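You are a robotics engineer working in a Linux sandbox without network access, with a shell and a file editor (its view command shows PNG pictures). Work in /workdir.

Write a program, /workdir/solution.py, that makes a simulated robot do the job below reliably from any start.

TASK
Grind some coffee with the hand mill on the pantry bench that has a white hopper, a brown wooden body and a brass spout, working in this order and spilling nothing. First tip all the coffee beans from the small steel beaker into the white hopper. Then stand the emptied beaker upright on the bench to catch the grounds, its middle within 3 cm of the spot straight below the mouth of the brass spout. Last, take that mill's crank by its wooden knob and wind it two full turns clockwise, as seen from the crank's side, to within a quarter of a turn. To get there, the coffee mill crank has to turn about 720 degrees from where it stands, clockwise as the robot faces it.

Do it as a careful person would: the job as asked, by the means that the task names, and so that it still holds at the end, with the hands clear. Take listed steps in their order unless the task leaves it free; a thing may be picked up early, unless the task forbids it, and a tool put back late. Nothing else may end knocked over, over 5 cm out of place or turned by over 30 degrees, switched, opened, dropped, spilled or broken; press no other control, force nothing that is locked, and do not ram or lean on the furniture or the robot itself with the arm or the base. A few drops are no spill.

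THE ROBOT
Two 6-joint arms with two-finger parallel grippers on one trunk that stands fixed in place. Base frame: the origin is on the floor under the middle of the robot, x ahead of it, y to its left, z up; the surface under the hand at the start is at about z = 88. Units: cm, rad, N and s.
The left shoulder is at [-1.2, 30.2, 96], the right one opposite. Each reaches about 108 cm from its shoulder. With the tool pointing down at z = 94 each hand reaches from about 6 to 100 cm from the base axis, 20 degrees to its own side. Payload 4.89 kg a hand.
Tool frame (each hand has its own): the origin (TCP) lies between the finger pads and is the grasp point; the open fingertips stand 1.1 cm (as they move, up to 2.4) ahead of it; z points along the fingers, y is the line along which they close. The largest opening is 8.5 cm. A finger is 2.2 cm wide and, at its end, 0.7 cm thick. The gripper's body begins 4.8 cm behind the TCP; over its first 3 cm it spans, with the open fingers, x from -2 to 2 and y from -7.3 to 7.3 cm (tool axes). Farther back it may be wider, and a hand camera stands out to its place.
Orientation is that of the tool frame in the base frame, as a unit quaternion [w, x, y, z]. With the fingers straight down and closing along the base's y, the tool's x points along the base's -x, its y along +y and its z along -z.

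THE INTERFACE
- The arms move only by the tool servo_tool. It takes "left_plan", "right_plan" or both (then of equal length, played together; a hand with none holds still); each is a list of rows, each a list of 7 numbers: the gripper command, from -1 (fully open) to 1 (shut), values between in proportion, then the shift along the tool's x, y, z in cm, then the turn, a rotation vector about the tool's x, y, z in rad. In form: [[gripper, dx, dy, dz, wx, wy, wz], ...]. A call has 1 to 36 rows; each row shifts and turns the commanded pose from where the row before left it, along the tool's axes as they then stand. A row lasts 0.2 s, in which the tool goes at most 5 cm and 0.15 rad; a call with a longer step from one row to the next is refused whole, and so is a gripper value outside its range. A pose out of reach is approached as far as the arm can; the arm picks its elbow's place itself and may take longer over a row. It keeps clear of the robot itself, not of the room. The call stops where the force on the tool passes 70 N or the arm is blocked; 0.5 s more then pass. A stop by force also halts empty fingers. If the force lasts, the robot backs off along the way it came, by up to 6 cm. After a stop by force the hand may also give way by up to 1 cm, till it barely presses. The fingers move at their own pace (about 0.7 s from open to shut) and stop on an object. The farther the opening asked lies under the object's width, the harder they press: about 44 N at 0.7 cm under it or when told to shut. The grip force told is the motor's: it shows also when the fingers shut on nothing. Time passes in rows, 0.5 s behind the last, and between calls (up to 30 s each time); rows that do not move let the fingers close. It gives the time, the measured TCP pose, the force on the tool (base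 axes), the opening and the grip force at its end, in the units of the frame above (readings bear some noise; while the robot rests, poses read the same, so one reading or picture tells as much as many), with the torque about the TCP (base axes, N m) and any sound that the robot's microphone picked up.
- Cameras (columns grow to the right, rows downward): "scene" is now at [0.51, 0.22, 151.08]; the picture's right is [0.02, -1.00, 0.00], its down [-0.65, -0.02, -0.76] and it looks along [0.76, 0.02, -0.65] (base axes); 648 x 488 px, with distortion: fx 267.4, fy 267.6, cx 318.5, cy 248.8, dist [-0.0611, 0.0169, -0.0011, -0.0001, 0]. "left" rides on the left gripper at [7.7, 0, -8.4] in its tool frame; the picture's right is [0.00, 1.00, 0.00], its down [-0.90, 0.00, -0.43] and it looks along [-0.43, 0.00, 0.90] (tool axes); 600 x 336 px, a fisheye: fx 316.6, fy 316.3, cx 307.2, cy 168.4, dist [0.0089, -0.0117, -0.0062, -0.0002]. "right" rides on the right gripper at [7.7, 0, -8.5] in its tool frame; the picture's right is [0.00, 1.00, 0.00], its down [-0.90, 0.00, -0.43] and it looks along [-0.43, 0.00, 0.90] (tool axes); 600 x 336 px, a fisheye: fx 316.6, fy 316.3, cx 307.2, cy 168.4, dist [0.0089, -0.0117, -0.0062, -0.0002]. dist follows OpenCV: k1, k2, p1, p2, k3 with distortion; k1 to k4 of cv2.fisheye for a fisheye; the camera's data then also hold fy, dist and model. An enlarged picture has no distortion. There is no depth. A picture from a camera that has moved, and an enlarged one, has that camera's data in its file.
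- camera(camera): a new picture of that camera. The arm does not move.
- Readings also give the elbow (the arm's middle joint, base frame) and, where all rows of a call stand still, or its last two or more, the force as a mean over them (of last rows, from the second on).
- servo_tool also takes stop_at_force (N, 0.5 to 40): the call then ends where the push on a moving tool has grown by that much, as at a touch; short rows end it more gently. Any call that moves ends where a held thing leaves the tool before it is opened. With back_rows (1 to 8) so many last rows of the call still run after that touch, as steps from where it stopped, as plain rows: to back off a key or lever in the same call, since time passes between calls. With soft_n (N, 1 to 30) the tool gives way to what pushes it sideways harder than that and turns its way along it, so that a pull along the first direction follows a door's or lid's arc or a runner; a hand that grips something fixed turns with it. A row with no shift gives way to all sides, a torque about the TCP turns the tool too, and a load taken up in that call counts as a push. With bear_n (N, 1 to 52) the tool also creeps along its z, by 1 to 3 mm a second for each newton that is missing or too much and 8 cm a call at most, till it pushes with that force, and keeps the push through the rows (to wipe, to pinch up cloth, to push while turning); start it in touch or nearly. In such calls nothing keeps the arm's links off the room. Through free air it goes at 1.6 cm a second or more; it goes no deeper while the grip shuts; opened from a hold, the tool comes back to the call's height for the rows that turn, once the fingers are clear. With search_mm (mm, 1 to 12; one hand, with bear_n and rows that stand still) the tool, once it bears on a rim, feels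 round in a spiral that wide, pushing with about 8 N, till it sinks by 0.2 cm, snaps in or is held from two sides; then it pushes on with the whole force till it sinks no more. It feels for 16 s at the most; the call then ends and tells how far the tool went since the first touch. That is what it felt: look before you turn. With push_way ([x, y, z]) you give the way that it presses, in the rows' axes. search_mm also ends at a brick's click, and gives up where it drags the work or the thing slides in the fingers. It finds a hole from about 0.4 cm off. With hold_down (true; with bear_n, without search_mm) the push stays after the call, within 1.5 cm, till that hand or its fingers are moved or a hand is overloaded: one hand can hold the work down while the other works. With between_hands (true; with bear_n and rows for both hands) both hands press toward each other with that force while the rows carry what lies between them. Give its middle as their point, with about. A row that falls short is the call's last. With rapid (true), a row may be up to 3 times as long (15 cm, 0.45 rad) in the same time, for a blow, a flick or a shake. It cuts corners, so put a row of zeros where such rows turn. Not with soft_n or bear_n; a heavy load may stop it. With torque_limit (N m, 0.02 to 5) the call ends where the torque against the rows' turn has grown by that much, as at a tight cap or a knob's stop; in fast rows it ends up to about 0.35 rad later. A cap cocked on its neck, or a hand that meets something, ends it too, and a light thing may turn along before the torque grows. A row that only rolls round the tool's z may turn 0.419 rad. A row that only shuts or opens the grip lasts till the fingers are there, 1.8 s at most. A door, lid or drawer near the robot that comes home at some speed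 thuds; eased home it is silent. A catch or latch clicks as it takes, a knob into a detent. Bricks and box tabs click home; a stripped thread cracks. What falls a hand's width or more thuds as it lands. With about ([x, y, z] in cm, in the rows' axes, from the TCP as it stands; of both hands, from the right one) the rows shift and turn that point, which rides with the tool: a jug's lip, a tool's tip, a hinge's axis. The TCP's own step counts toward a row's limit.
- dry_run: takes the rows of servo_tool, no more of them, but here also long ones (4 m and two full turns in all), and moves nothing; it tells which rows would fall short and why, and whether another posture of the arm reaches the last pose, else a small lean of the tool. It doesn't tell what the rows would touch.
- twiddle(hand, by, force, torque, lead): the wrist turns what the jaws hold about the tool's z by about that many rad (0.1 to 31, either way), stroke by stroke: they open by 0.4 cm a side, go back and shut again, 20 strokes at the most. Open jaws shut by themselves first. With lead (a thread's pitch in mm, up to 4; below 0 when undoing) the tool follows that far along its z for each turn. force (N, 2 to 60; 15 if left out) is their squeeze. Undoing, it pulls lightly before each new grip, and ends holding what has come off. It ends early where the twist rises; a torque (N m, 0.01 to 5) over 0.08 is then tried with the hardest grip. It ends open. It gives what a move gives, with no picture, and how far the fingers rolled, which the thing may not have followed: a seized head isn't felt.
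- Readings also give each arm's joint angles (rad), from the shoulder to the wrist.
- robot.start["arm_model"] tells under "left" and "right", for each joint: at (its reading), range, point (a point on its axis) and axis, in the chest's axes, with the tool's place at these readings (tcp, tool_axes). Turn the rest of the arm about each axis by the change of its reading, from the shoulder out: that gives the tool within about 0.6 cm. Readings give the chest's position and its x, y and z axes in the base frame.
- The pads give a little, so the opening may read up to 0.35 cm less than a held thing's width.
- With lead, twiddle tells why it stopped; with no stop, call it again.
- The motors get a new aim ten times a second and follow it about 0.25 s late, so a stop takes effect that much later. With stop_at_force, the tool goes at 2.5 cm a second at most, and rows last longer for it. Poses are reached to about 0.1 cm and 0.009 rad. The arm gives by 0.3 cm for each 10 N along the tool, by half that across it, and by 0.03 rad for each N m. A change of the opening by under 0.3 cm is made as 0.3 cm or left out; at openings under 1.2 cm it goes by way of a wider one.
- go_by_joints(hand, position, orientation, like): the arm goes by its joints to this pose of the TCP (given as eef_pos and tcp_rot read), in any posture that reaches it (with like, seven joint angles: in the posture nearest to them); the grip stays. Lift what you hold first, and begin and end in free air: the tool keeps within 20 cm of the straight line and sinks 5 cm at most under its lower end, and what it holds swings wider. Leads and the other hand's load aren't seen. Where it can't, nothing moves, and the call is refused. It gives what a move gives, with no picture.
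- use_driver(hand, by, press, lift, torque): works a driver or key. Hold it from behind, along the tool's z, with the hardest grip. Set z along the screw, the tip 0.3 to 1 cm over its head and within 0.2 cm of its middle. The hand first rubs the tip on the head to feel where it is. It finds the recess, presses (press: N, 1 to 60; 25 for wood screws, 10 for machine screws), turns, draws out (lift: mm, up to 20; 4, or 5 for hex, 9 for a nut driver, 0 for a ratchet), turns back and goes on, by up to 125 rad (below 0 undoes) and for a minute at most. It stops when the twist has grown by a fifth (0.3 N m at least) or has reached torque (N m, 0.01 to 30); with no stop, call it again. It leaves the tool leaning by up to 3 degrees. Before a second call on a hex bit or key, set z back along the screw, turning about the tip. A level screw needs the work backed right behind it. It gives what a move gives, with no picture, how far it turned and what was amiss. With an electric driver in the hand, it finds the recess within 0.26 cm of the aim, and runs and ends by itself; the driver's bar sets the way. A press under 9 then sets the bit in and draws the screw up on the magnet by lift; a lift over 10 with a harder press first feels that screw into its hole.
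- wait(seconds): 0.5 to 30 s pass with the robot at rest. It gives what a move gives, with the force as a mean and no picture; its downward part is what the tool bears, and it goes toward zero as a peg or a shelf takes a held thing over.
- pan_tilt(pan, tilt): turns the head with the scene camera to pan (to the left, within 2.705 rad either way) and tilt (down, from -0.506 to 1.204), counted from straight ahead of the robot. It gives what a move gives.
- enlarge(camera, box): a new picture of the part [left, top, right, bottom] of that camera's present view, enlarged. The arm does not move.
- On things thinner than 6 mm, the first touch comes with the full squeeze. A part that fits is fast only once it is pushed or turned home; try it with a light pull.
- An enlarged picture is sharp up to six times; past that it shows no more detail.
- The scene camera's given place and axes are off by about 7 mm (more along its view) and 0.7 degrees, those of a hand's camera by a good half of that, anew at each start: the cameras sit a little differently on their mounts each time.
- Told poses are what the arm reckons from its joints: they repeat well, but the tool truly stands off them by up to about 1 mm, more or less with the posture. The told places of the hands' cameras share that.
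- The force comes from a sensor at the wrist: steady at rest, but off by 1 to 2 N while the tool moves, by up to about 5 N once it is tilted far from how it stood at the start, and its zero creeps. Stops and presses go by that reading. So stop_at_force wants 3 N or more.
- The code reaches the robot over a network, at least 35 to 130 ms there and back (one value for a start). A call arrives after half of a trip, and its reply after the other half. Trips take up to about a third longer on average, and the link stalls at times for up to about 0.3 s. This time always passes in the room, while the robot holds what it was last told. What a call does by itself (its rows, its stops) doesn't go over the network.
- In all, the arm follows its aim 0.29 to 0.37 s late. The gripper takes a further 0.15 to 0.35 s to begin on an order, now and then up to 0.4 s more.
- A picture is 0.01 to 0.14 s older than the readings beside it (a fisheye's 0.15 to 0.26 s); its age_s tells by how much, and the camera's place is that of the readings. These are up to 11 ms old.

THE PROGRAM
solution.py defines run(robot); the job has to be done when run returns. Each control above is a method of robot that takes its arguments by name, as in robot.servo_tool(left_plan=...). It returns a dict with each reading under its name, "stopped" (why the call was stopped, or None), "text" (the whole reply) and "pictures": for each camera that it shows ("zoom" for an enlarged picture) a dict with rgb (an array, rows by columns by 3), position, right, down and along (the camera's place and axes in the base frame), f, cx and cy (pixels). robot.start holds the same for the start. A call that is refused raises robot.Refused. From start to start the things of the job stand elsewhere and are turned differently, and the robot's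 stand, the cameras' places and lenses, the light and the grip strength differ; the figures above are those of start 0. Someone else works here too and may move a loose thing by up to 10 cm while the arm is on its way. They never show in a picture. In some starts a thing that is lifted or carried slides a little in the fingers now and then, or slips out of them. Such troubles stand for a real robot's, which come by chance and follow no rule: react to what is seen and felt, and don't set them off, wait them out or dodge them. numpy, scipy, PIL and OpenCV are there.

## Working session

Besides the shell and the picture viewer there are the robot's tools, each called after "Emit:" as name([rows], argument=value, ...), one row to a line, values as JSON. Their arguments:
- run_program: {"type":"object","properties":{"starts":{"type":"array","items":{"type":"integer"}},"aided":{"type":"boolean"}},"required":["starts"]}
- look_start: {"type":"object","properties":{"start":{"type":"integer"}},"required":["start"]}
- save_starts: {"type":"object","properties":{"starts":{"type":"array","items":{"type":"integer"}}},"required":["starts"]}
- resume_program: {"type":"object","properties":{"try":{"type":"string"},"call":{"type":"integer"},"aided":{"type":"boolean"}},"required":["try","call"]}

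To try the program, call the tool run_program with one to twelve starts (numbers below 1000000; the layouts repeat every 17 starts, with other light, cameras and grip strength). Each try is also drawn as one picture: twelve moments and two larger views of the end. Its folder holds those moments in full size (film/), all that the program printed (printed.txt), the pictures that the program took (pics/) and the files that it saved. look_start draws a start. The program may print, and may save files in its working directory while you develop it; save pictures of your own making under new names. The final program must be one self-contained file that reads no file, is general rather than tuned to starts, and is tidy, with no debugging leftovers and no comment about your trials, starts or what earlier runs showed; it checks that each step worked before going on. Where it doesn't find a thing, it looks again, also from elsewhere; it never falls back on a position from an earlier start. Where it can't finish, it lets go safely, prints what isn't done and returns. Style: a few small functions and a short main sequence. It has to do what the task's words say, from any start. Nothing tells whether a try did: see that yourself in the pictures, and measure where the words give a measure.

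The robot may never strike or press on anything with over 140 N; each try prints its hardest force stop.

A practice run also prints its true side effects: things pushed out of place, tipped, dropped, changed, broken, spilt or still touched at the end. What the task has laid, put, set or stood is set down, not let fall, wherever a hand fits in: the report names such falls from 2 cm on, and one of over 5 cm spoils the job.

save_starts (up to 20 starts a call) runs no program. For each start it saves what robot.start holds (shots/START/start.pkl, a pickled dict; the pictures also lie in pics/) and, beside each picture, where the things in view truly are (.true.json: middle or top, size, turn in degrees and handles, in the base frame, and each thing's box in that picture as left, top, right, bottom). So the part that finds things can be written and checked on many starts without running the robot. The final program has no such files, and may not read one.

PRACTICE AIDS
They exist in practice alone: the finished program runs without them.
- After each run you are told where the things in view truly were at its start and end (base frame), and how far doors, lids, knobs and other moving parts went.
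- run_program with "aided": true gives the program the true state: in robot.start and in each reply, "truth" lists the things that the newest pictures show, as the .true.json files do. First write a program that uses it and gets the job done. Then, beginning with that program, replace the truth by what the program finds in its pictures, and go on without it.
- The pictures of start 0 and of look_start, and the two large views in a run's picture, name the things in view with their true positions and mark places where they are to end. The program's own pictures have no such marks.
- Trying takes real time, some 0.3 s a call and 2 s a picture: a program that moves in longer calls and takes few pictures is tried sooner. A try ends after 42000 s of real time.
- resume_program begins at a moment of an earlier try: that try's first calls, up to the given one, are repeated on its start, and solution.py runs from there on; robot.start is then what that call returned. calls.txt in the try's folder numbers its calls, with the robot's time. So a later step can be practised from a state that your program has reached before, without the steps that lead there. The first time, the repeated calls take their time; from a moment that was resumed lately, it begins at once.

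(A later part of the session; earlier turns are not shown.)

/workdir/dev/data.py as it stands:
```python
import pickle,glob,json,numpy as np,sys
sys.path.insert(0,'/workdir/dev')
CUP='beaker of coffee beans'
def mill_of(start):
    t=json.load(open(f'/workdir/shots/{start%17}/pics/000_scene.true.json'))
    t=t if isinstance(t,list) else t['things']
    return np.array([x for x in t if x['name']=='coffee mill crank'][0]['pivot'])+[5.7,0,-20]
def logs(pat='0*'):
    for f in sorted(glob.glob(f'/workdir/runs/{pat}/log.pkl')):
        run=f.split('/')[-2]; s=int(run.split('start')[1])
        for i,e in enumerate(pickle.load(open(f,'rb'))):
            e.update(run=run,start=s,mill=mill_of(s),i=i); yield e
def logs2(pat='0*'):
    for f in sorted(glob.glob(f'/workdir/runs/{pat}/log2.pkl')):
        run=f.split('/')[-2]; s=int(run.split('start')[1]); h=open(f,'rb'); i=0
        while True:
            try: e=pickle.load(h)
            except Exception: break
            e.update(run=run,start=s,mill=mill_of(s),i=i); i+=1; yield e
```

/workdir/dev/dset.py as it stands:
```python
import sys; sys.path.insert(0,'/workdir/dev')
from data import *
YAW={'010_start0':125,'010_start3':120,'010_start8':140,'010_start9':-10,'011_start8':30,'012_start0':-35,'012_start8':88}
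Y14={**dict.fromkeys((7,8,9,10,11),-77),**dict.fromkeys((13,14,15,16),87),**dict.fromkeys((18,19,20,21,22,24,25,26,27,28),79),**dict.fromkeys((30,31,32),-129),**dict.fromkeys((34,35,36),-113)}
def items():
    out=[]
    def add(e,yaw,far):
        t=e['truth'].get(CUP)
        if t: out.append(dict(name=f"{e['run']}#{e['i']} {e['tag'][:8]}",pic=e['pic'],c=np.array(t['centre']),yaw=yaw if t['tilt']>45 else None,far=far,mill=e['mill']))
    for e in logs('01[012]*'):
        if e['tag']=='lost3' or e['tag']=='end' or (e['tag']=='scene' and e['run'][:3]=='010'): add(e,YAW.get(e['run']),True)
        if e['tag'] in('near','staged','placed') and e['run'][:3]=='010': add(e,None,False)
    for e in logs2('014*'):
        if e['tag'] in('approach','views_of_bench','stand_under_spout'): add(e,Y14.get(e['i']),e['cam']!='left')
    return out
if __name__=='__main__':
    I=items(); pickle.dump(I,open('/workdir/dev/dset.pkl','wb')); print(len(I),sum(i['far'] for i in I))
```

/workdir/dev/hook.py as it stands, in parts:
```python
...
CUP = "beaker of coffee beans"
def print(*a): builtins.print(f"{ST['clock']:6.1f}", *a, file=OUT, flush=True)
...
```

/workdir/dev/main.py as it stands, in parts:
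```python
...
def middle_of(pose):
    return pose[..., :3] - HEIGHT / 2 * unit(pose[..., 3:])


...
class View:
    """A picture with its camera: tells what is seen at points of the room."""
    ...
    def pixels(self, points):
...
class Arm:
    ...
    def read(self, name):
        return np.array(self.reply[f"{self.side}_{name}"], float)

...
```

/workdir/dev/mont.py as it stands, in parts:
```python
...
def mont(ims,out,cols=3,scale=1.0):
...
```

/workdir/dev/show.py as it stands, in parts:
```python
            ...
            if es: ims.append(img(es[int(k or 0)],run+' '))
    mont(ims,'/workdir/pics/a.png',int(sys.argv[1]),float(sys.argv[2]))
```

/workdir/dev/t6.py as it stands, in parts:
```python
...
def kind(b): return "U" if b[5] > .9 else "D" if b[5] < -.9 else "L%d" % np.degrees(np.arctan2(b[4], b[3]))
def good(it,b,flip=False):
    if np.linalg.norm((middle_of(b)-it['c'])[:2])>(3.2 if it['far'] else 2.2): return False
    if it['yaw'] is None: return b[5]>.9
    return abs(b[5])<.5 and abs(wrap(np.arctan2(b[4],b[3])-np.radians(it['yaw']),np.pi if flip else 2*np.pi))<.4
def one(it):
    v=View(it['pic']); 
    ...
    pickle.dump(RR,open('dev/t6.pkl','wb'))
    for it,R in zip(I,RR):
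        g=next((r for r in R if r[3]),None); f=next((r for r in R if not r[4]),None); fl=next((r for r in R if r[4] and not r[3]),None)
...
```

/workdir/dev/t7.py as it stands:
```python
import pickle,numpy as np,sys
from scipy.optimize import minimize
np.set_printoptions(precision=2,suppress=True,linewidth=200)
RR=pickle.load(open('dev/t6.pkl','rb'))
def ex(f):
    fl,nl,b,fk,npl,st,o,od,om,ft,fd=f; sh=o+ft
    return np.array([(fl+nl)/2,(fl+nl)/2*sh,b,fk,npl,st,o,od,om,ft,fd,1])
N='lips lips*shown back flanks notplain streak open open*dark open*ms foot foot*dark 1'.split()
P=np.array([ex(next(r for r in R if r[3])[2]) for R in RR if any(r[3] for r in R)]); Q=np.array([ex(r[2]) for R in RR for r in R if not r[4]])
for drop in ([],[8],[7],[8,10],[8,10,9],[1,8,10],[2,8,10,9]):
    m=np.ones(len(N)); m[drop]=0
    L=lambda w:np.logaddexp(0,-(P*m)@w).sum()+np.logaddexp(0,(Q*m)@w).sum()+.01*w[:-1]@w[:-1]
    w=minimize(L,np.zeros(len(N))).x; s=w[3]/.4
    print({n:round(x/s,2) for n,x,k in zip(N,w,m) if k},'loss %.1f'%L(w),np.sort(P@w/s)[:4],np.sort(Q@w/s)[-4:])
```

Emit:
run_program(starts=[1,5], aided=true)

```text
start 1: the program ran to its end; ended at 940 s after 401 calls; force stops 0; side effects: bean cup was dropped, not set down; picture: runs/015_start1/film.png
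truly, at the start (base frame, cm): beaker of coffee beans middle [47.8, 27.0, 92.3], turned -36.0 degrees; coffee mill middle [75.0, -0.8, 104.0], turned -90.0 degrees; coffee mill spout top [75.0, 7.7, 88.0], turned -90.0 degrees; coffee mill crank middle [64.3, -5.0, 102.2], turned to 0.0 degrees (shut 0.0, open 360.0)
truly, at the end (base frame, cm): beaker of coffee beans middle [74.9, 7.9, 92.3], turned -94.0 degrees; coffee mill middle [75.0, -0.8, 104.0], turned -90.0 degrees; coffee mill spout top [75.0, 7.7, 88.0], turned -90.0 degrees; coffee mill crank middle [64.3, -10.8, 108.3], turned to 627.1 degrees (shut 0.0, open 360.0); lid middle [45.0, -35.0, 100.4], turned -90.0 degrees; burger press lever middle [81.0, 40.2, 123.0], turned to 0.0 degrees (shut 0.0, open 100.0); screw jar of lentils middle [45.0, -35.0, 94.4], turned -90.0 degrees
truly, parts that move: coffee mill crank turns from 0 (shut) to 360 (open) degrees: 0 at the start, 0 to 627.1 on the way, 627.1 at the end; burger press lever turns from 0 (shut) to 100 (open) degrees: 0 at the start, 0 to 0 on the way, 0 at the end; burger press ram slides from 0 (shut) to 85 (open) mm: 0 at the start, 0 to 0 on the way, 0 at the end; scale pan slides from -1 (shut) to 21 (open) mm: 0 at the start, 0 to 0 on the way, 0 at the end; scale needle turns from -20 (shut) to 320 (open) degrees: 0 at the start, 0 to 0 on the way, 0 at the end

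start 5: the program ran to its end; ended at 695 s after 291 calls; force stops 0; side effects: bean cup was dropped, not set down; picture: runs/015_start5/film.png
truly, at the start (base frame, cm): beaker of coffee beans middle [51.6, 14.2, 92.3], turned -72.0 degrees; coffee mill middle [80.0, 4.2, 104.0], turned -90.0 degrees; coffee mill spout top [80.0, 12.7, 88.0], turned -90.0 degrees; coffee mill crank middle [69.3, 0.0, 102.2], turned to 0.0 degrees (shut 0.0, open 360.0)
truly, at the end (base frame, cm): beaker of coffee beans middle [80.1, 13.1, 92.3], turned -53.0 degrees; coffee mill middle [80.0, 4.2, 104.0], turned -90.0 degrees; coffee mill spout top [80.0, 12.7, 88.0], turned -90.0 degrees; coffee mill crank middle [69.3, -0.2, 102.2], turned to 717.6 degrees (shut 0.0, open 360.0); lid middle [49.5, -29.5, 100.4], turned -76.0 degrees; burger press lever middle [86.0, 45.2, 123.0], turned to 0.0 degrees (shut 0.0, open 100.0); screw jar of lentils middle [49.5, -29.5, 94.4], turned -76.0 degrees; lid middle [50.0, -45.0, 100.4], turned -90.0 degrees
truly, parts that move: coffee mill crank turns from 0 (shut) to 360 (open) degrees: 0 at the start, -1.1 to 717.6 on the way, 717.6 at the end; burger press lever turns from 0 (shut) to 100 (open) degrees: 0 at the start, 0 to 0 on the way, 0 at the end; burger press ram slides from 0 (shut) to 85 (open) mm: 0 at the start, 0 to 0 on the way, 0 at the end; scale needle turns from -20 (shut) to 320 (open) degrees: 0 at the start, 0 to 0 on the way, 0 at the end; scale pan slides from -1 (shut) to 21 (open) mm: 0 at the start, 0 to 0 on the way, 0 at the end
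```

```bash
cd /workdir && cat > dev/brief.sh <<'EOF'
#!/bin/bash
for r in "$@"; do echo "== $r"; grep -v "STOP let_go" runs/$r/out.txt | sed -e 's/see_beaker //; s/plan approach/  plan/; s/level False/T/; s/level True/LEVEL/; s/  */ /g; s/stopped in row//' | cut -c1-170; done
EOF
chmod +x dev/brief.sh; dev/brief.sh 015_start1 015_start5
```

```text
== 015_start1
 8.5 find_beaker U [47.25 28.01 92.25] 0.54 | true [47.8, 27.0, 92.3] tilt 0 yaw -36.0
 14.7 find_beaker U [47.61 28. 92.25] 0.61 | true [47.8, 27.0, 92.3] tilt 0 yaw -36.0
 14.7 plan LEVEL at [-26.52 32.64 5.8 ] z [ 0.96 0.19 -0.21] bank 0.00 shift [0. 0. 5.] end z [ 0.87 -0.45 -0.21] axis [-0. -0. 1.]
 25.6 approach U [47.61 27.12 92.25] 0.52 | true [47.8, 27.0, 92.3] tilt 0 yaw -36.0
 25.6 plan LEVEL at [-26.52 31.74 5.8 ] z [ 0.96 0.18 -0.21] bank 0.00 shift [0. 0. 5.] end z [ 0.87 -0.45 -0.21] axis [ 0. -0. 1.]
 83.1 holds_beans fill_and_place False
 87.9 DROP from [-14.25 14.61 15.14]
 89.2 Trying again: dropped for practice
 100.1 find_beaker U [61.37 13.26 92.25] 0.63 | true [61.2, 12.4, 92.3] tilt 0 yaw -91.0
 100.1 plan LEVEL at [-12.83 17.4 5.8 ] z [ 0.87 -0.45 -0.21] bank 0.00 shift [0. 0. 5.] end z [ 0.87 -0.45 -0.21] axis [-0. -0. 1.]
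 110.8 approach L-53 [62.89 11.73 91.15] 0.41 | true [61.2, 12.4, 92.3] tilt 0 yaw -91.0
 110.8 plan T at [-11.83 16.02 2.86] z [ 0. -0. -1.] bank 0.00 shift [0. 0. 5.] end z [ 0.05 0.02 -1. ] axis [-0.94 -0.34 0. ]
 126.5 approach U [61.26 12.6 92.25] 0.45 | true [61.2, 12.4, 92.3] tilt 0 yaw -91.0
 126.5 plan LEVEL at [-12.95 16.74 5.8 ] z [ 0.86 -0.46 -0.21] bank 0.00 shift [0. 0. 5.] end z [ 0.87 -0.45 -0.21] axis [-0. -0. 1.]
 142.1 approach U [61.26 12.85 92.25] 0.61 | true [61.2, 12.4, 92.3] tilt 0 yaw -91.0
 142.1 plan LEVEL at [-12.95 16.99 5.8 ] z [ 0.87 -0.46 -0.21] bank 0.00 shift [0. 0. 5.] end z [ 0.87 -0.45 -0.21] axis [-0. -0. 1.]
 159.9 DROP from [-14.02 14.48 20.13]
 161.7 Trying again: dropped for practice
 172.0 find_beaker L86 [59.37 3.77 91.15] 0.62 | true [59.7, 2.9, 91.2] tilt 87 yaw -40.0
 172.0 plan T at [-15.4 9.96 2.94] z [-0.03 -0.53 -0.85] bank 0.00 shift [0. 0. 5.] end z [ 0.41 0.71 -0.57] axis [0. 0. 1.]
 184.3 approach L-98 [59.36 2.21 91.15] 0.70 | true [59.7, 2.9, 91.2] tilt 87 yaw -40.0
 184.3 plan T at [-15.25 8.38 2.77] z [-0.06 -0.4 -0.91] bank 0.00 shift [0. 0. 5.] end z [-0.34 -0.12 -0.93] axis [-0.94 -0.34 0. ]
 200.2 approach L72 [61.37 2.6 91.15] 0.50 | true [59.7, 2.9, 91.2] tilt 87 yaw -40.0
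 200.2 plan T at [-13.01 8.71 2.94] z [-0.16 -0.51 -0.85] bank 0.00 shift [0. 0. 5.] end z [ 0.41 0.71 -0.57] axis [0. 0. 1.]
 216.6 approach L-98 [59.23 2.7 91.15] 0.75 | true [59.7, 2.9, 91.2] tilt 87 yaw -40.0
 216.6 plan T at [-15.39 8.86 2.77] z [-0.06 -0.4 -0.91] bank 0.00 shift [0. 0. 5.] end z [-0.34 -0.12 -0.93] axis [-0.94 -0.34 0. ]
 223.1 Trying again: the beaker isn't where it was seen
 228.3 find_beaker L86 [59.37 3.77 91.15] 0.62 | true [59.7, 2.9, 91.2] tilt 87 yaw -40.0
 228.3 plan T at [-15.4 9.96 2.94] z [-0.03 -0.53 -0.85] bank 0.00 shift [0. 0. 5.] end z [ 0.41 0.71 -0.57] axis [0. 0. 1.]
 240.7 approach L-99 [59.36 2.46 91.15] 0.78 | true [59.7, 2.9, 91.2] tilt 87 yaw -40.0
 240.7 plan T at [-15.23 8.62 2.77] z [-0.07 -0.4 -0.91] bank 0.00 shift [0. 0. 5.] end z [-0.34 -0.12 -0.93] axis [-0.94 -0.34 0. ]
 256.4 approach L75 [61.24 2.71 91.15] 0.52 | true [59.7, 2.9, 91.2] tilt 87 yaw -40.0
 256.4 plan T at [-13.19 8.84 2.94] z [-0.14 -0.51 -0.85] bank 0.00 shift [0. 0. 5.] end z [ 0.41 0.71 -0.57] axis [ 0. -0. 1.]
 272.6 approach L-96 [59.36 2.69 91.15] 0.59 | true [59.7, 2.9, 91.2] tilt 87 yaw -40.0
 272.6 plan T at [-15.32 8.87 2.77] z [-0.05 -0.41 -0.91] bank 0.00 shift [0. 0. 5.] end z [-0.34 -0.12 -0.93] axis [-0.94 -0.34 0. ]
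 278.9 Trying again: the beaker isn't where it was seen
 284.1 find_beaker L86 [59.36 3.77 91.15] 0.62 | true [59.7, 2.9, 91.2] tilt 87 yaw -40.0
 284.1 plan T at [-15.41 9.96 2.94] z [-0.03 -0.53 -0.85] bank 0.00 shift [0. 0. 5.] end z [ 0.41 0.71 -0.57] axis [0. 0. 1.]
 296.5 approach L-98 [59.36 2.36 91.15] 0.68 | true [59.7, 2.9, 91.2] tilt 87 yaw -40.0
 296.5 plan T at [-15.26 8.53 2.77] z [-0.06 -0.4 -0.91] bank 0.00 shift [0. 0. 5.] end z [-0.34 -0.12 -0.93] axis [-0.94 -0.34 0. ]
 312.4 approach L72 [61.48 2.63 91.15] 0.50 | true [59.7, 2.9, 91.2] tilt 87 yaw -40.0
 312.4 plan T at [-12.89 8.74 2.94] z [-0.16 -0.51 -0.85] bank 0.00 shift [0. 0. 5.] end z [ 0.41 0.71 -0.57] axis [0. 0. 1.]
 328.9 approach L-95 [59.34 2.81 91.15] 0.71 | true [59.7, 2.9, 91.2] tilt 87 yaw -40.0
 328.9 plan T at [-15.37 8.99 2.77] z [-0.04 -0.41 -0.91] bank 0.00 shift [0. 0. 5.] end z [-0.34 -0.12 -0.93] axis [-0.94 -0.34 0. ]
 335.5 Trying again: the beaker isn't where it was seen
 340.7 find_beaker L86 [59.37 3.77 91.15] 0.63 | true [59.7, 2.9, 91.2] tilt 87 yaw -40.0
 340.7 plan T at [-15.4 9.96 2.94] z [-0.03 -0.53 -0.85] bank 0.00 shift [0. 0. 5.] end z [ 0.41 0.71 -0.57] axis [0. 0. 1.]
 354.0 approach L-99 [59.37 2.49 91.15] 0.76 | true [59.7, 2.9, 91.2] tilt 87 yaw -40.0
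 354.0 plan T at [-15.22 8.65 2.77] z [-0.07 -0.4 -0.91] bank 0.00 shift [0. 0. 5.] end z [-0.34 -0.12 -0.93] axis [-0.94 -0.34 0. ]
 369.8 approach L73 [61.25 2.74 91.15] 0.52 | true [59.7, 2.9, 91.2] tilt 87 yaw -40.0
 369.8 plan T at [-13.15 8.87 2.94] z [-0.15 -0.51 -0.85] bank 0.00 shift [0. 0. 5.] end z [ 0.41 0.71 -0.57] axis [-0. 0. 1.]
 386.0 approach L-97 [59.24 2.71 91.15] 0.76 | true [59.7, 2.9, 91.2] tilt 87 yaw -40.0
 386.0 plan T at [-15.41 8.89 2.77] z [-0.05 -0.41 -0.91] bank 0.00 shift [0. 0. 5.] end z [-0.34 -0.12 -0.93] axis [-0.94 -0.34 0. ]
 392.4 Trying again: the beaker isn't where it was seen
 397.7 find_beaker L86 [59.37 3.77 91.15] 0.63 | true [59.7, 2.9, 91.2] tilt 87 yaw -40.0
 397.7 plan T at [-15.4 9.96 2.94] z [-0.03 -0.53 -0.85] bank 0.00 shift [0. 0. 5.] end z [ 0.41 0.71 -0.57] axis [0. 0. 1.]
 410.4 approach L-98 [59.37 2.5 91.15] 0.70 | true [59.7, 2.9, 91.2] tilt 87 yaw -40.0
 410.4 plan T at [-15.25 8.67 2.77] z [-0.06 -0.4 -0.91] bank 0.00 shift [0. 0. 5.] end z [-0.34 -0.12 -0.93] axis [-0.94 -0.34 0. ]
 426.6 approach L72 [61.37 2.64 91.15] 0.49 | true [59.7, 2.9, 91.2] tilt 87 yaw -40.0
 426.6 plan T at [-13. 8.75 2.94] z [-0.16 -0.51 -0.85] bank 0.00 shift [0. 0. 5.] end z [ 0.41 0.71 -0.57] axis [0. 0. 1.]
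 442.9 approach L-99 [59.35 2.73 91.15] 0.66 | true [59.7, 2.9, 91.2] tilt 87 yaw -40.0
 442.9 plan T at [-15.23 8.9 2.77] z [-0.07 -0.4 -0.91] bank 0.00 shift [0. 0. 5.] end z [-0.34 -0.12 -0.93] axis [-0.94 -0.34 0. ]
 449.4 Trying again: the beaker isn't where it was seen
 454.7 find_beaker L86 [59.37 3.77 91.15] 0.63 | true [59.7, 2.9, 91.2] tilt 87 yaw -40.0
 454.7 plan T at [-15.4 9.96 2.94] z [-0.03 -0.53 -0.85] bank 0.00 shift [0. 0. 5.] end z [ 0.41 0.71 -0.57] axis [0. 0. 1.]
 467.3 approach L-99 [59.36 2.47 91.15] 0.76 | true [59.7, 2.9, 91.2] tilt 87 yaw -40.0
 467.3 plan T at [-15.23 8.63 2.77] z [-0.07 -0.4 -0.91] bank 0.00 shift [0. 0. 5.] end z [-0.34 -0.12 -0.93] axis [-0.94 -0.34 0. ]
 483.1 approach L72 [61.36 2.73 91.15] 0.53 | true [59.7, 2.9, 91.2] tilt 87 yaw -40.0
 483.1 plan T at [-13.01 8.84 2.94] z [-0.16 -0.51 -0.85] bank 0.00 shift [0. 0. 5.] end z [ 0.41 0.71 -0.57] axis [0. 0. 1.]
 499.4 approach L-97 [59.23 2.8 91.15] 0.75 | true [59.7, 2.9, 91.2] tilt 87 yaw -40.0
 499.4 plan T at [-15.42 8.98 2.77] z [-0.05 -0.41 -0.91] bank 0.00 shift [0. 0. 5.] end z [-0.34 -0.12 -0.93] axis [-0.94 -0.34 0. ]
 505.8 Trying again: the beaker isn't where it was seen
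 511.0 find_beaker L86 [59.37 3.77 91.15] 0.64 | true [59.7, 2.9, 91.2] tilt 87 yaw -40.0
 511.0 plan T at [-15.4 9.96 2.94] z [-0.03 -0.53 -0.85] bank 0.00 shift [0. 0. 5.] end z [ 0.41 0.71 -0.57] axis [0. 0. 1.]
 523.1 approach L-98 [59.37 2.23 91.15] 0.66 | true [59.7, 2.9, 91.2] tilt 87 yaw -40.0
 523.1 plan T at [-15.25 8.4 2.77] z [-0.06 -0.4 -0.91] bank 0.00 shift [0. 0. 5.] end z [-0.34 -0.12 -0.93] axis [-0.94 -0.34 0. ]
 538.9 approach L-95 [60.11 2.67 91.15] 0.54 | true [59.7, 2.9, 91.2] tilt 87 yaw -40.0
 538.9 plan T at [-14.6 8.85 2.77] z [-0.04 -0.41 -0.91] bank 0.00 shift [0. 0. 5.] end z [-0.34 -0.12 -0.93] axis [-0.94 -0.34 0. ]
 572.8 find_beaker L-160 [52.8 5.61 91.15] 0.92 | true [52.9, 4.9, 91.2] tilt 87 yaw -99.0
 572.8 plan T at [-23.68 9.54 2.94] z [ 0.5 0.18 -0.85] bank 0.00 shift [0. 0. 5.] end z [-0.63 -0.53 -0.57] axis [ 0. -0. 1.]
 585.5 approach L-165 [53.4 4.2 91.16] 0.68 | true [52.9, 4.9, 91.2] tilt 87 yaw -99.0
 585.5 plan T at [-23.11 8.26 2.94] z [ 0.51 0.13 -0.85] bank 0.00 shift [0. 0. 5.] end z [-0.63 -0.53 -0.57] axis [-0. 0. 1.]
 621.0 find_beaker U [52.62 5.51 92.25] 0.60 | true [52.7, 4.8, 92.3] tilt 0 yaw -139.0
 621.0 plan LEVEL at [-21.66 9.54 5.8 ] z [ 0.77 -0.6 -0.21] bank 0.00 shift [0. 0. 5.] end z [ 0.87 -0.45 -0.21] axis [-0. -0. 1.]
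 631.1 approach U [52.87 5.13 92.25] 0.63 | true [52.7, 4.8, 92.3] tilt 0 yaw -139.0
 631.1 plan LEVEL at [-21.41 9.16 5.8 ] z [ 0.77 -0.6 -0.21] bank 0.00 shift [0. 0. 5.] end z [ 0.87 -0.45 -0.21] axis [-0. -0. 1.]
 648.1 DROP from [-20.04 13.09 17.13]
 649.5 Trying again: dropped for practice
 660.2 find_beaker L47 [59. 14.64 91.15] 0.71 | true [58.8, 13.7, 91.2] tilt 87 yaw -48.0
 660.2 plan T at [-14.72 20.37 2.94] z [-0.36 -0.39 -0.85] bank 0.00 shift [0. 0. 5.] end z [ 0.63 0.53 -0.57] axis [0. 0. 1.]
 673.5 approach L47 [58.25 13.88 91.15] 0.78 | true [58.8, 13.7, 91.2] tilt 87 yaw -48.0
 673.5 plan T at [-15.47 19.62 2.94] z [-0.36 -0.39 -0.85] bank 0.00 shift [0. 0. 5.] end z [ 0.63 0.53 -0.57] axis [0. 0. 1.]
 710.7 find_beaker U [52.75 5.26 92.25] 0.62 | true [52.8, 4.6, 92.3] tilt 0 yaw -117.0
 710.7 plan LEVEL at [-21.53 9.29 5.8 ] z [ 0.77 -0.6 -0.21] bank 0.00 shift [0. 0. 5.] end z [ 0.87 -0.45 -0.21] axis [-0. -0. 1.]
 721.1 approach U [53. 4.88 92.25] 0.63 | true [52.8, 4.6, 92.3] tilt 0 yaw -117.0
 721.1 plan LEVEL at [-21.28 8.91 5.8 ] z [ 0.77 -0.61 -0.21] bank 0.00 shift [0. 0. 5.] end z [ 0.87 -0.45 -0.21] axis [-0. 0. 1.]
 737.2 DROP from [-19.56 9.4 26.78]
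 738.7 Trying again: dropped for practice
 748.4 find_beaker U [54.87 6.38 92.25] 0.63 | true [54.9, 5.7, 92.3] tilt 0 yaw -106.0
 748.4 plan LEVEL at [-19.39 10.43 5.8 ] z [ 0.79 -0.58 -0.21] bank 0.00 shift [0. 0. 5.] end z [ 0.87 -0.45 -0.21] axis [-0. -0. 1.]
 759.1 approach U [55. 6.13 92.25] 0.61 | true [54.9, 5.7, 92.3] tilt 0 yaw -106.0
 759.1 plan LEVEL at [-19.26 10.18 5.8 ] z [ 0.79 -0.58 -0.21] bank 0.00 shift [0. 0. 5.] end z [ 0.87 -0.45 -0.21] axis [-0. -0. 1.]
 771.6 plan bring_under_spout LEVEL at [ 0.67 12.37 5.8 ] z [ 0.88 -0.43 -0.21] bank 0.00 shift [0. 0. 1.5] end z [ 0.87 -0.45 -0.21] axis [ 0. -0. 1.]
 792.9 find_beaker U [75.62 8.63 92.25] 0.72 | true [74.9, 7.9, 92.3] tilt 0 yaw -94.0
 803.7 look_at_crank wind [ 62. -4.57 108. ] 3 | true [[69.3, -5.0, 108.0], 0.0]
 835.6 Trying again: a move was refused: row 1 steps farther than a row can; nothing moved
 844.0 look_at_crank wind [ 62. -4.57 108. ] -89 | true [[69.3, -5.0, 108.0], 267.2]
 867.4 Trying again: a move was refused: row 1 steps farther than a row can; nothing moved
 875.8 look_at_crank wind [ 62. -4.49 108. ] 84 | true [[69.3, -5.0, 108.0], 449.0]
 890.9 Trying again: a move was refused: row 1 steps farther than a row can; nothing moved
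 899.3 look_at_crank wind [ 62. -4.49 108. ] 84 | true [[69.3, -5.0, 108.0], 448.7]
 930.9 Trying again: a move was refused: row 1 steps farther than a row can; nothing moved
 939.5 look_at_crank wind [ 62. -4.49 108. ] -90 | true [[69.3, -5.0, 108.0], 627.1]
 939.5 Stopped because the crank stands 93 degrees short. Not done: winding the crank.
 939.5 end
== 015_start5
 8.8 find_beaker U [51.62 14.12 92.25] 0.64 | true [51.6, 14.2, 92.3] tilt 0 yaw -72.0
 8.8 plan LEVEL at [-28.16 13.79 5.8 ] z [ 0.94 -0.28 -0.21] bank 0.00 shift [0. 0. 5.] end z [ 0.92 -0.34 -0.21] axis [0. 0. 1.]
 18.1 approach U [52.11 13.88 92.25] 0.61 | true [51.6, 14.2, 92.3] tilt 0 yaw -72.0
 18.1 plan LEVEL at [-27.67 13.55 5.8 ] z [ 0.94 -0.28 -0.21] bank 0.00 shift [0. 0. 5.] end z [ 0.92 -0.34 -0.21] axis [0. 0. 1.]
 73.7 holds_beans fill_and_place False
 79.6 DROP from [-15.29 15.93 28.41]
 80.9 Trying again: dropped for practice
 91.2 find_beaker D [73.87 29.62 92.25] 0.55 
 91.2 find_beaker D [73.87 29.74 92.25] 0.57 
 101.3 find_beaker L-171 [ 34.08 -23.89 91.15] 0.38 
 106.9 find_beaker D [73.63 29.25 92.25] 0.43 
 106.9 plan T at [-6.63 29.62 6.25] z [ 0.52 -0.09 -0.85] bank 0.00 shift [0. 0. 5.] end z [-0.65 -0.55 -0.53] axis [-0.77 -0.64 0. ]
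 120.7 approach D [72.74 29.24 92.25] 0.52 
 120.7 plan T at [-7.76 29.12 6.25] z [ 0.52 -0.1 -0.85] bank 0.00 shift [0. 0. 5.] end z [-0.65 -0.55 -0.53] axis [-0.77 -0.64 0. ]
 159.1 find_beaker L-139 [59.19 8.95 91.15] 0.95 | true [58.6, 9.0, 91.2] tilt 87 yaw 128.0
 159.1 plan T at [-22.6 7.72 2.94] z [ 0.4 0.35 -0.85] bank 0.00 shift [0. 0. 5.] end z [-0.63 -0.53 -0.57] axis [-0. 0. 1.]
 172.5 approach L-139 [58.51 8.9 91.15] 0.79 | true [58.6, 9.0, 91.2] tilt 87 yaw 128.0
 172.5 plan T at [-23.28 7.67 2.94] z [ 0.4 0.34 -0.85] bank 0.00 shift [0. 0. 5.] end z [-0.63 -0.53 -0.57] axis [-0. 0. 1.]
 206.4 find_beaker U [59.01 9.24 92.25] 0.62 | true [58.5, 9.1, 92.3] tilt 0 yaw 88.0
 206.4 plan LEVEL at [-20.85 8.73 5.8 ] z [ 0.83 -0.51 -0.21] bank 0.00 shift [0. 0. 5.] end z [ 0.92 -0.34 -0.21] axis [0. 0. 1.]
 216.4 approach U [59. 8.99 92.25] 0.63 | true [58.5, 9.1, 92.3] tilt 0 yaw 88.0
 216.4 plan LEVEL at [-20.86 8.47 5.8 ] z [ 0.83 -0.52 -0.21] bank 0.00 shift [0. 0. 5.] end z [ 0.92 -0.34 -0.21] axis [0. 0. 1.]
 233.7 DROP from [-15.66 14.81 26.51]
 235.2 Trying again: dropped for practice
 245.2 find_beaker U [64.62 15.87 92.25] 0.66 | true [63.8, 15.5, 92.3] tilt 0 yaw 137.0
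 245.2 plan LEVEL at [-15.19 15.44 5.8 ] z [ 0.89 -0.4 -0.21] bank 0.00 shift [0. 0. 5.] end z [ 0.92 -0.34 -0.21] axis [0. 0. 1.]
 256.1 approach U [64.37 15.49 92.25] 0.68 | true [63.8, 15.5, 92.3] tilt 0 yaw 137.0
 256.1 plan LEVEL at [-15.45 15.06 5.8 ] z [ 0.89 -0.4 -0.21] bank 0.00 shift [0. 0. 5.] end z [ 0.92 -0.34 -0.21] axis [0. 0. 1.]
 273.2 DROP from [-15.95 11.17 18.54]
 274.6 Trying again: dropped for practice
 285.1 find_beaker L-78 [57.62 17.36 91.15] 0.66 | true [59.1, 18.0, 91.2] tilt 87 yaw -161.0
 285.1 plan T at [-22.55 15.57 3.32] z [ 0.09 0.56 -0.82] bank -0.25 shift [0. 0. 5.] end z [ 0.41 -0.71 -0.57] axis [ 0. -0. 1.]
 298.4 approach L112 [59.11 17.66 91.15] 0.51 | true [59.1, 18.0, 91.2] tilt 87 yaw -161.0
 298.4 plan T at [-22.04 19.11 2.94] z [ 0.2 -0.49 -0.85] bank 0.00 shift [0. 0. 5.] end z [ 0.41 0.71 -0.57] axis [ 0. -0. 1.]
 314.6 approach L112 [59.34 18.07 91.15] 0.88 | true [59.1, 18.0, 91.2] tilt 87 yaw -161.0
 314.6 plan T at [-21.81 19.51 2.94] z [ 0.2 -0.49 -0.85] bank 0.00 shift [0. 0. 5.] end z [ 0.41 0.71 -0.57] axis [-0. -0. 1.]
 352.5 find_beaker U [59. 9.24 92.25] 0.64 | true [58.4, 9.1, 92.3] tilt 0 yaw 97.0
 352.5 plan LEVEL at [-20.86 8.73 5.8 ] z [ 0.83 -0.51 -0.21] bank 0.00 shift [0. 0. 5.] end z [ 0.92 -0.34 -0.21] axis [-0. 0. 1.]
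 363.2 approach U [59. 8.87 92.25] 0.68 | true [58.4, 9.1, 92.3] tilt 0 yaw 97.0
 363.2 plan LEVEL at [-20.86 8.35 5.8 ] z [ 0.83 -0.52 -0.21] bank 0.00 shift [0. 0. 5.] end z [ 0.92 -0.34 -0.21] axis [0. 0. 1.]
 382.8 DROP from [-18.02 15.37 28.75]
 384.1 Trying again: dropped for practice
 395.0 find_beaker L27 [ 69.51 -18.13 91.15] 0.74 | true [68.6, -18.0, 91.2] tilt 87 yaw -64.0
 395.0 plan T at [-12.49 -19.04 2.77] z [ 0.62 0.33 -0.72] bank 0.00 shift [-10. 0. 2.] end z [ 0.33 0.57 -0.75] axis [ 0.5 0.87 -0. ]
 411.6 approach L27 [ 69.02 -17.99 91.15] 0.56 | true [68.6, -18.0, 91.2] tilt 87 yaw -64.0
 411.6 plan T at [-12.98 -18.91 2.77] z [ 0.62 0.33 -0.72] bank 0.00 shift [-10. 0. 2.] end z [ 0.33 0.57 -0.75] axis [ 0.5 0.87 -0. ]
 450.3 find_beaker L59 [59. 8.99 91.15] 0.73 | true [58.4, 8.9, 91.2] tilt 87 yaw -33.0
 450.3 plan T at [-20.65 10.34 2.94] z [-0.26 -0.46 -0.85] bank 0.00 shift [0. 0. 5.] end z [ 0.41 0.71 -0.57] axis [0. 0. 1.]
 462.8 approach L57 [58.56 8.96 91.16] 0.88 | true [58.4, 8.9, 91.2] tilt 87 yaw -33.0
 462.8 plan T at [-21.03 10.27 2.94] z [-0.28 -0.45 -0.85] bank 0.00 shift [0. 0. 5.] end z [ 0.41 0.71 -0.57] axis [ 0. -0. 1.]
 498.7 find_beaker U [58.88 9.12 92.25] 0.63 | true [58.3, 9.0, 92.3] tilt 0 yaw -65.0
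 498.7 plan LEVEL at [-20.98 8.6 5.8 ] z [ 0.83 -0.52 -0.21] bank 0.00 shift [0. 0. 5.] end z [ 0.92 -0.34 -0.21] axis [0. 0. 1.]
 508.4 approach U [58.88 8.75 92.25] 0.63 | true [58.3, 9.0, 92.3] tilt 0 yaw -65.0
 508.4 plan LEVEL at [-20.99 8.23 5.8 ] z [ 0.83 -0.52 -0.21] bank 0.00 shift [0. 0. 5.] end z [ 0.92 -0.34 -0.21] axis [0. 0. 1.]
 521.1 plan bring_under_spout LEVEL at [ 0.7 12.43 5.8 ] z [ 0.91 -0.36 -0.21] bank 0.00 shift [0. 0. 1.5] end z [ 0.92 -0.34 -0.21] axis [0. 0. 1.]
 541.8 find_beaker U [81.5 13.5 92.25] 0.69 | true [80.1, 13.1, 92.3] tilt 0 yaw -53.0
 553.1 look_at_crank wind [ 66.97 0.29 108. ] -3 | true [[74.3, 0.0, 108.0], -0.0]
 589.0 Trying again: a move was refused: row 1 steps farther than a row can; nothing moved
 597.6 look_at_crank wind [ 67.05 0.29 108. ] -88 | true [[74.3, 0.0, 108.0], 267.7]
 620.5 Trying again: a move was refused: row 1 steps farther than a row can; nothing moved
 629.0 look_at_crank wind [ 67.05 0.21 108. ] 84 | true [[74.3, 0.0, 108.0], 447.9]
 659.8 Trying again: a move was refused: row 1 steps farther than a row can; nothing moved
 668.4 look_at_crank wind [ 67.05 0.29 108. ] -88 | true [[74.3, 0.0, 108.0], 628.0]
 686.3 crank forces [8, 9]
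 692.0 look_at_crank wind [ 67.05 0.29 108. ] -5 | true [[74.3, 0.0, 108.0], 717.6]
 695.3 end
```

```bash
cd /workdir && cat > dev/show2.py <<'EOF'
import sys; sys.path.insert(0,'/workdir/dev')
from data import *; from mont import mont; import cv2
# usage: cols width run:t1,t2 (clock times)
ims=[]
for a in sys.argv[3:]:
    run,ts=a.split(':'); L=[e for e in logs2(run) if e['cam']!='scene']
    for t in ts.split(','):
        e=min(L,key=lambda e:abs(e['clock']-float(t))); i=e['pic']['rgb'][:,:,::-1]; k=int(sys.argv[2])/i.shape[1]
        i=cv2.resize(i,None,fx=k,fy=k,interpolation=cv2.INTER_AREA)[:int(sys.argv[2])*3//5].copy(); cv2.putText(i,f"{run} {e['clock']:.0f} {e['tag']}",(4,14),0,.5,(0,255,0),1); ims.append(i)
mont(ims,'/workdir/pics/a.png',int(sys.argv[1]),1)
EOF
python3 dev/show2.py 3 500 015_start1:110.8,172,184.3,200.2,216.6,585.5 015_start5:91.2,120.7,298.4
```

```text
(no output)
```

View /workdir/pics/a.png

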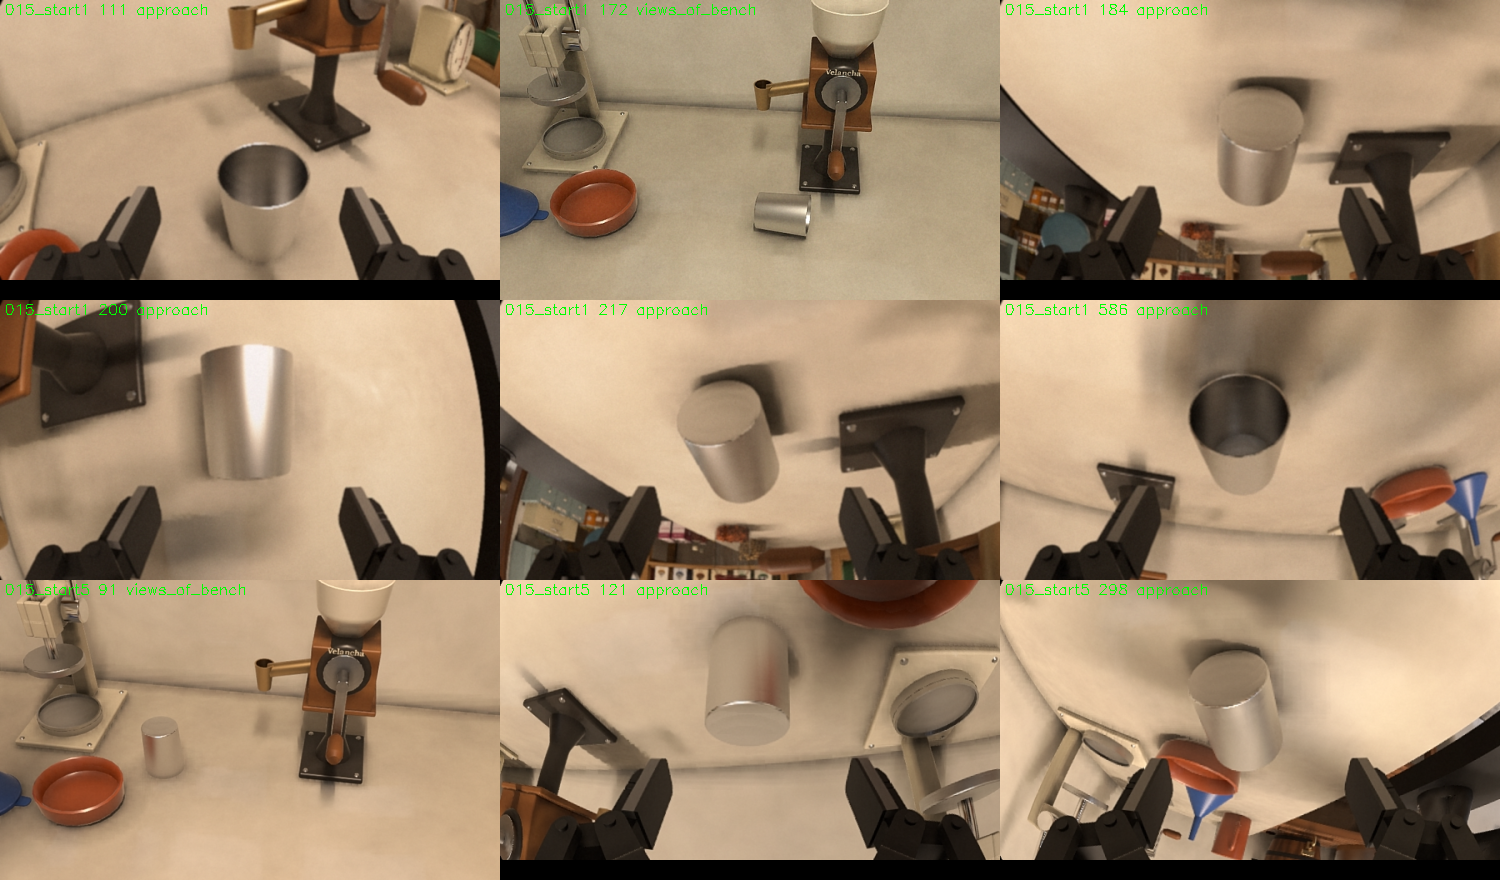

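```bash
cd /workdir && python3 - <<'EOF'
s=open('dev/dset.py').read()
s=s.replace("    return out\n",'''    LAB={'015_start1':[(170,290,-97),(535,540,-97),(570,590,-162),(655,680,47)],'015_start5':[(90,125,'D'),(155,175,-139),(280,320,112),(390,415,27),(445,465,58)]}
    LAB.update(eval(open('/workdir/dev/labels.txt').read()))
    for run,spans in LAB.items():
        for e in logs2(run):
            if e['tag'] not in('approach','views_of_bench'): continue
            yaw=next((y for a,b,y in spans if a<=e['clock']<=b),None)
            if yaw=='D' and run=='015_start5':
                if e['clock']<92 or e['tag']=='approach': out.append(dict(name=f"{run}@{e['clock']:.0f} {e['cam']}",pic=e['pic'],c=np.array([73,29.3,92.3]),yaw='D',far=e['tag']!='approach',mill=e['mill']))
                continue
            t=e['truth'].get(CUP)
            if t and (t['tilt']<20 or yaw is not None): out.append(dict(name=f"{run}@{e['clock']:.0f} {e['cam']}",pic=e['pic'],c=np.array(t['centre']),yaw=yaw if t['tilt']>20 else None,far=e['tag']!='approach',mill=e['mill']))
    return out
''')
open('dev/dset.py','w').write(s); open('dev/labels.txt','w').write('{}')
s=open('dev/t6.py').read()
s=s.replace("    if it['yaw'] is None: return b[5]>.9\n","    if it['yaw'] is None: return b[5]>.9\n    if it['yaw']=='D': return b[5]<-.9\n")
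a=s.index("    for it,R in zip")
s=s[:a]+'''    bad=0; G=[]; F=[]
    for it,R in zip(I,RR):
        g=next((r for r in R if r[3]),None); f=next((r for r in R if not r[4] and np.linalg.norm((middle_of(r[1])-it['c'])[:2])>(3.5 if r[1][5]<.5 and it['yaw'] is not None else 0)),None); fl=next((r for r in R if r[4] and not r[3]),None)
        G.append(g[0] if g else 0); F.append(f[0] if f else 0)
        if g is None or g[0]-F[-1]<.07 or R[0] is not g:
            bad+=1; print(it['name'],it['yaw'],'| good',g and f"{g[0]:.2f} {g[2]}",'| flip',fl and f'{fl[0]:.2f}','| false %.2f'%F[-1],f and kind(f[1]),f and (middle_of(f[1])-it['c'])[:2].round(0))
    E=np.array([(middle_of(next(r for r in R if r[3])[1])-it['c'])[:2] for it,R in zip(I,RR) if any(r[3] for r in R) and not it['far']])
    print(bad,'of',len(I),'good pct',np.percentile(G,[0,5,20,50]),'false',np.percentile(F,[50,90,100]),'err',np.percentile(np.hypot(*E.T),[50,90,100]),round(time.time()-t))
'''
open('dev/t6.py','w').write(s)
EOF
python3 dev/dset.py
cat > dev/s2.py <<'EOF'
from main import *
import main,os
from functools import cache
EPS=float(os.environ.get('EPS',.012)); K=float(os.environ.get('K',.5)); PW=float(os.environ.get('PW',1))
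@cache
def field(view,blur):
    down,right=np.gradient(view.light); g=(right+1j*down)**2
    g=g/(np.abs(g)+1e-9)**(1-PW)
    sm=lambda a: cv2.GaussianBlur(a,(0,0),blur)
    return (sm(g.real)+1j*sm(g.imag))/(sm(np.abs(g))+(EPS**2)**PW/max(1,blur/2))
def edge(view,curve,width):
    ends=view.pixels(curve); way=np.diff(ends); way=way[1]+1j*way[0]
    blur=max(.7,round(2*K*width*view.camera['f']/np.linalg.norm(np.array([*curve.reshape(-1,3)[curve.size//6]])-view.eye))/2)
    f=map_coordinates(field(view,blur),(ends[...,1:]+ends[...,:-1])/2,order=1)
    return -(f*np.conj(way)**2/(np.abs(way)**2+1e-9)).real.mean(-1)
if os.environ.get('OLD') is None: View.edge=edge
feats=beaker_cues
W=np.array(eval(os.environ.get('W','WEIGHTS')))
def score(view,pose,width): return feats(view,pose,width)@W
EOF
export OMP_NUM_THREADS=1; OLD=1 python3 dev/t6.py | tail -1; python3 dev/t6.py | cut -c1-170; python3 dev/t7.py | head -3 | sed 's/np.float64//g'
```

```text
162 85
11 of 162 good pct [0.   0.53 0.59 0.66] false [0.41 0.47 0.53] err [0.42 0.76 1.23] 208
012_start0#23 lost3 -35 | good 0.55 [ 0.35  0.35  0.26  0.68  0.    0.35  0.   -0.   -0.    1.    0.01] | flip 0.28 | false 0.49 L-97 [-40. -33.]
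012_start8#17 lost3 88 | good 0.67 [0.24 0.   0.52 0.82 0.   0.9  0.02 0.   0.   0.   0.  ] | flip 0.72 | false 0.59 L89 [-5. -0.]
014_start3#34 views_of -113 | good 0.67 [ 0.37  0.17  0.65  0.96  0.    0.79  0.47 -0.    0.13  0.    0.  ] | flip 0.74 | false 0.54 L44 [-3.  1.]
015_start1@228 zoom -97 | good 0.70 [0.48 0.07 0.66 0.89 0.   0.74 0.16 0.01 0.02 0.   0.  ] | flip 0.70 | false 0.41 D [26.  1.]
015_start5@285 scene 112 | good 0.72 [ 0.3   0.    0.43  0.92  0.    0.93  0.   -0.   -0.    0.    0.  ] | flip 0.72 | false 0.56 L89 [-3. -1.]
5 of 162 good pct [0.55 0.61 0.68 0.74] false [0.44 0.52 0.62] err [0.43 0.74 0.99] 171
{'lips': (0.27), 'lips*shown': (0.12), 'back': (0.26), 'flanks': (0.4), 'notplain': (-0.3), 'streak': (0.26), 'open': (-0.25), 'open*dark': (0.08), 'open*ms': (0.24), 'foot': (-0.01), 'foot*dark': (-0.31), '1': (-0.68)} loss 34.0 [-0.12 -0.07 -0.06 -0.04] [0.   0.02 0.02 0.03]
{'lips': (0.34), 'lips*shown': (0.18), 'back': (0.31), 'flanks': (0.4), 'notplain': (-0.36), 'streak': (0.3), 'open': (-0.3), 'open*dark': (0.27), 'foot': (-0.04), 'foot*dark': (-0.39), '1': (-0.74)} loss 36.4 [-0.14 -0.08 -0.07 -0.04] [-0.    0.02  0.02  0.03]
{'lips': (0.27), 'lips*shown': (0.13), 'back': (0.26), 'flanks': (0.4), 'notplain': (-0.3), 'streak': (0.26), 'open': (-0.24), 'open*ms': (0.3), 'foot': (-0.02), 'foot*dark': (-0.31), '1': (-0.67)} loss 34.2 [-0.12 -0.07 -0.06 -0.04] [-0.    0.02  0.02  0.03]
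```

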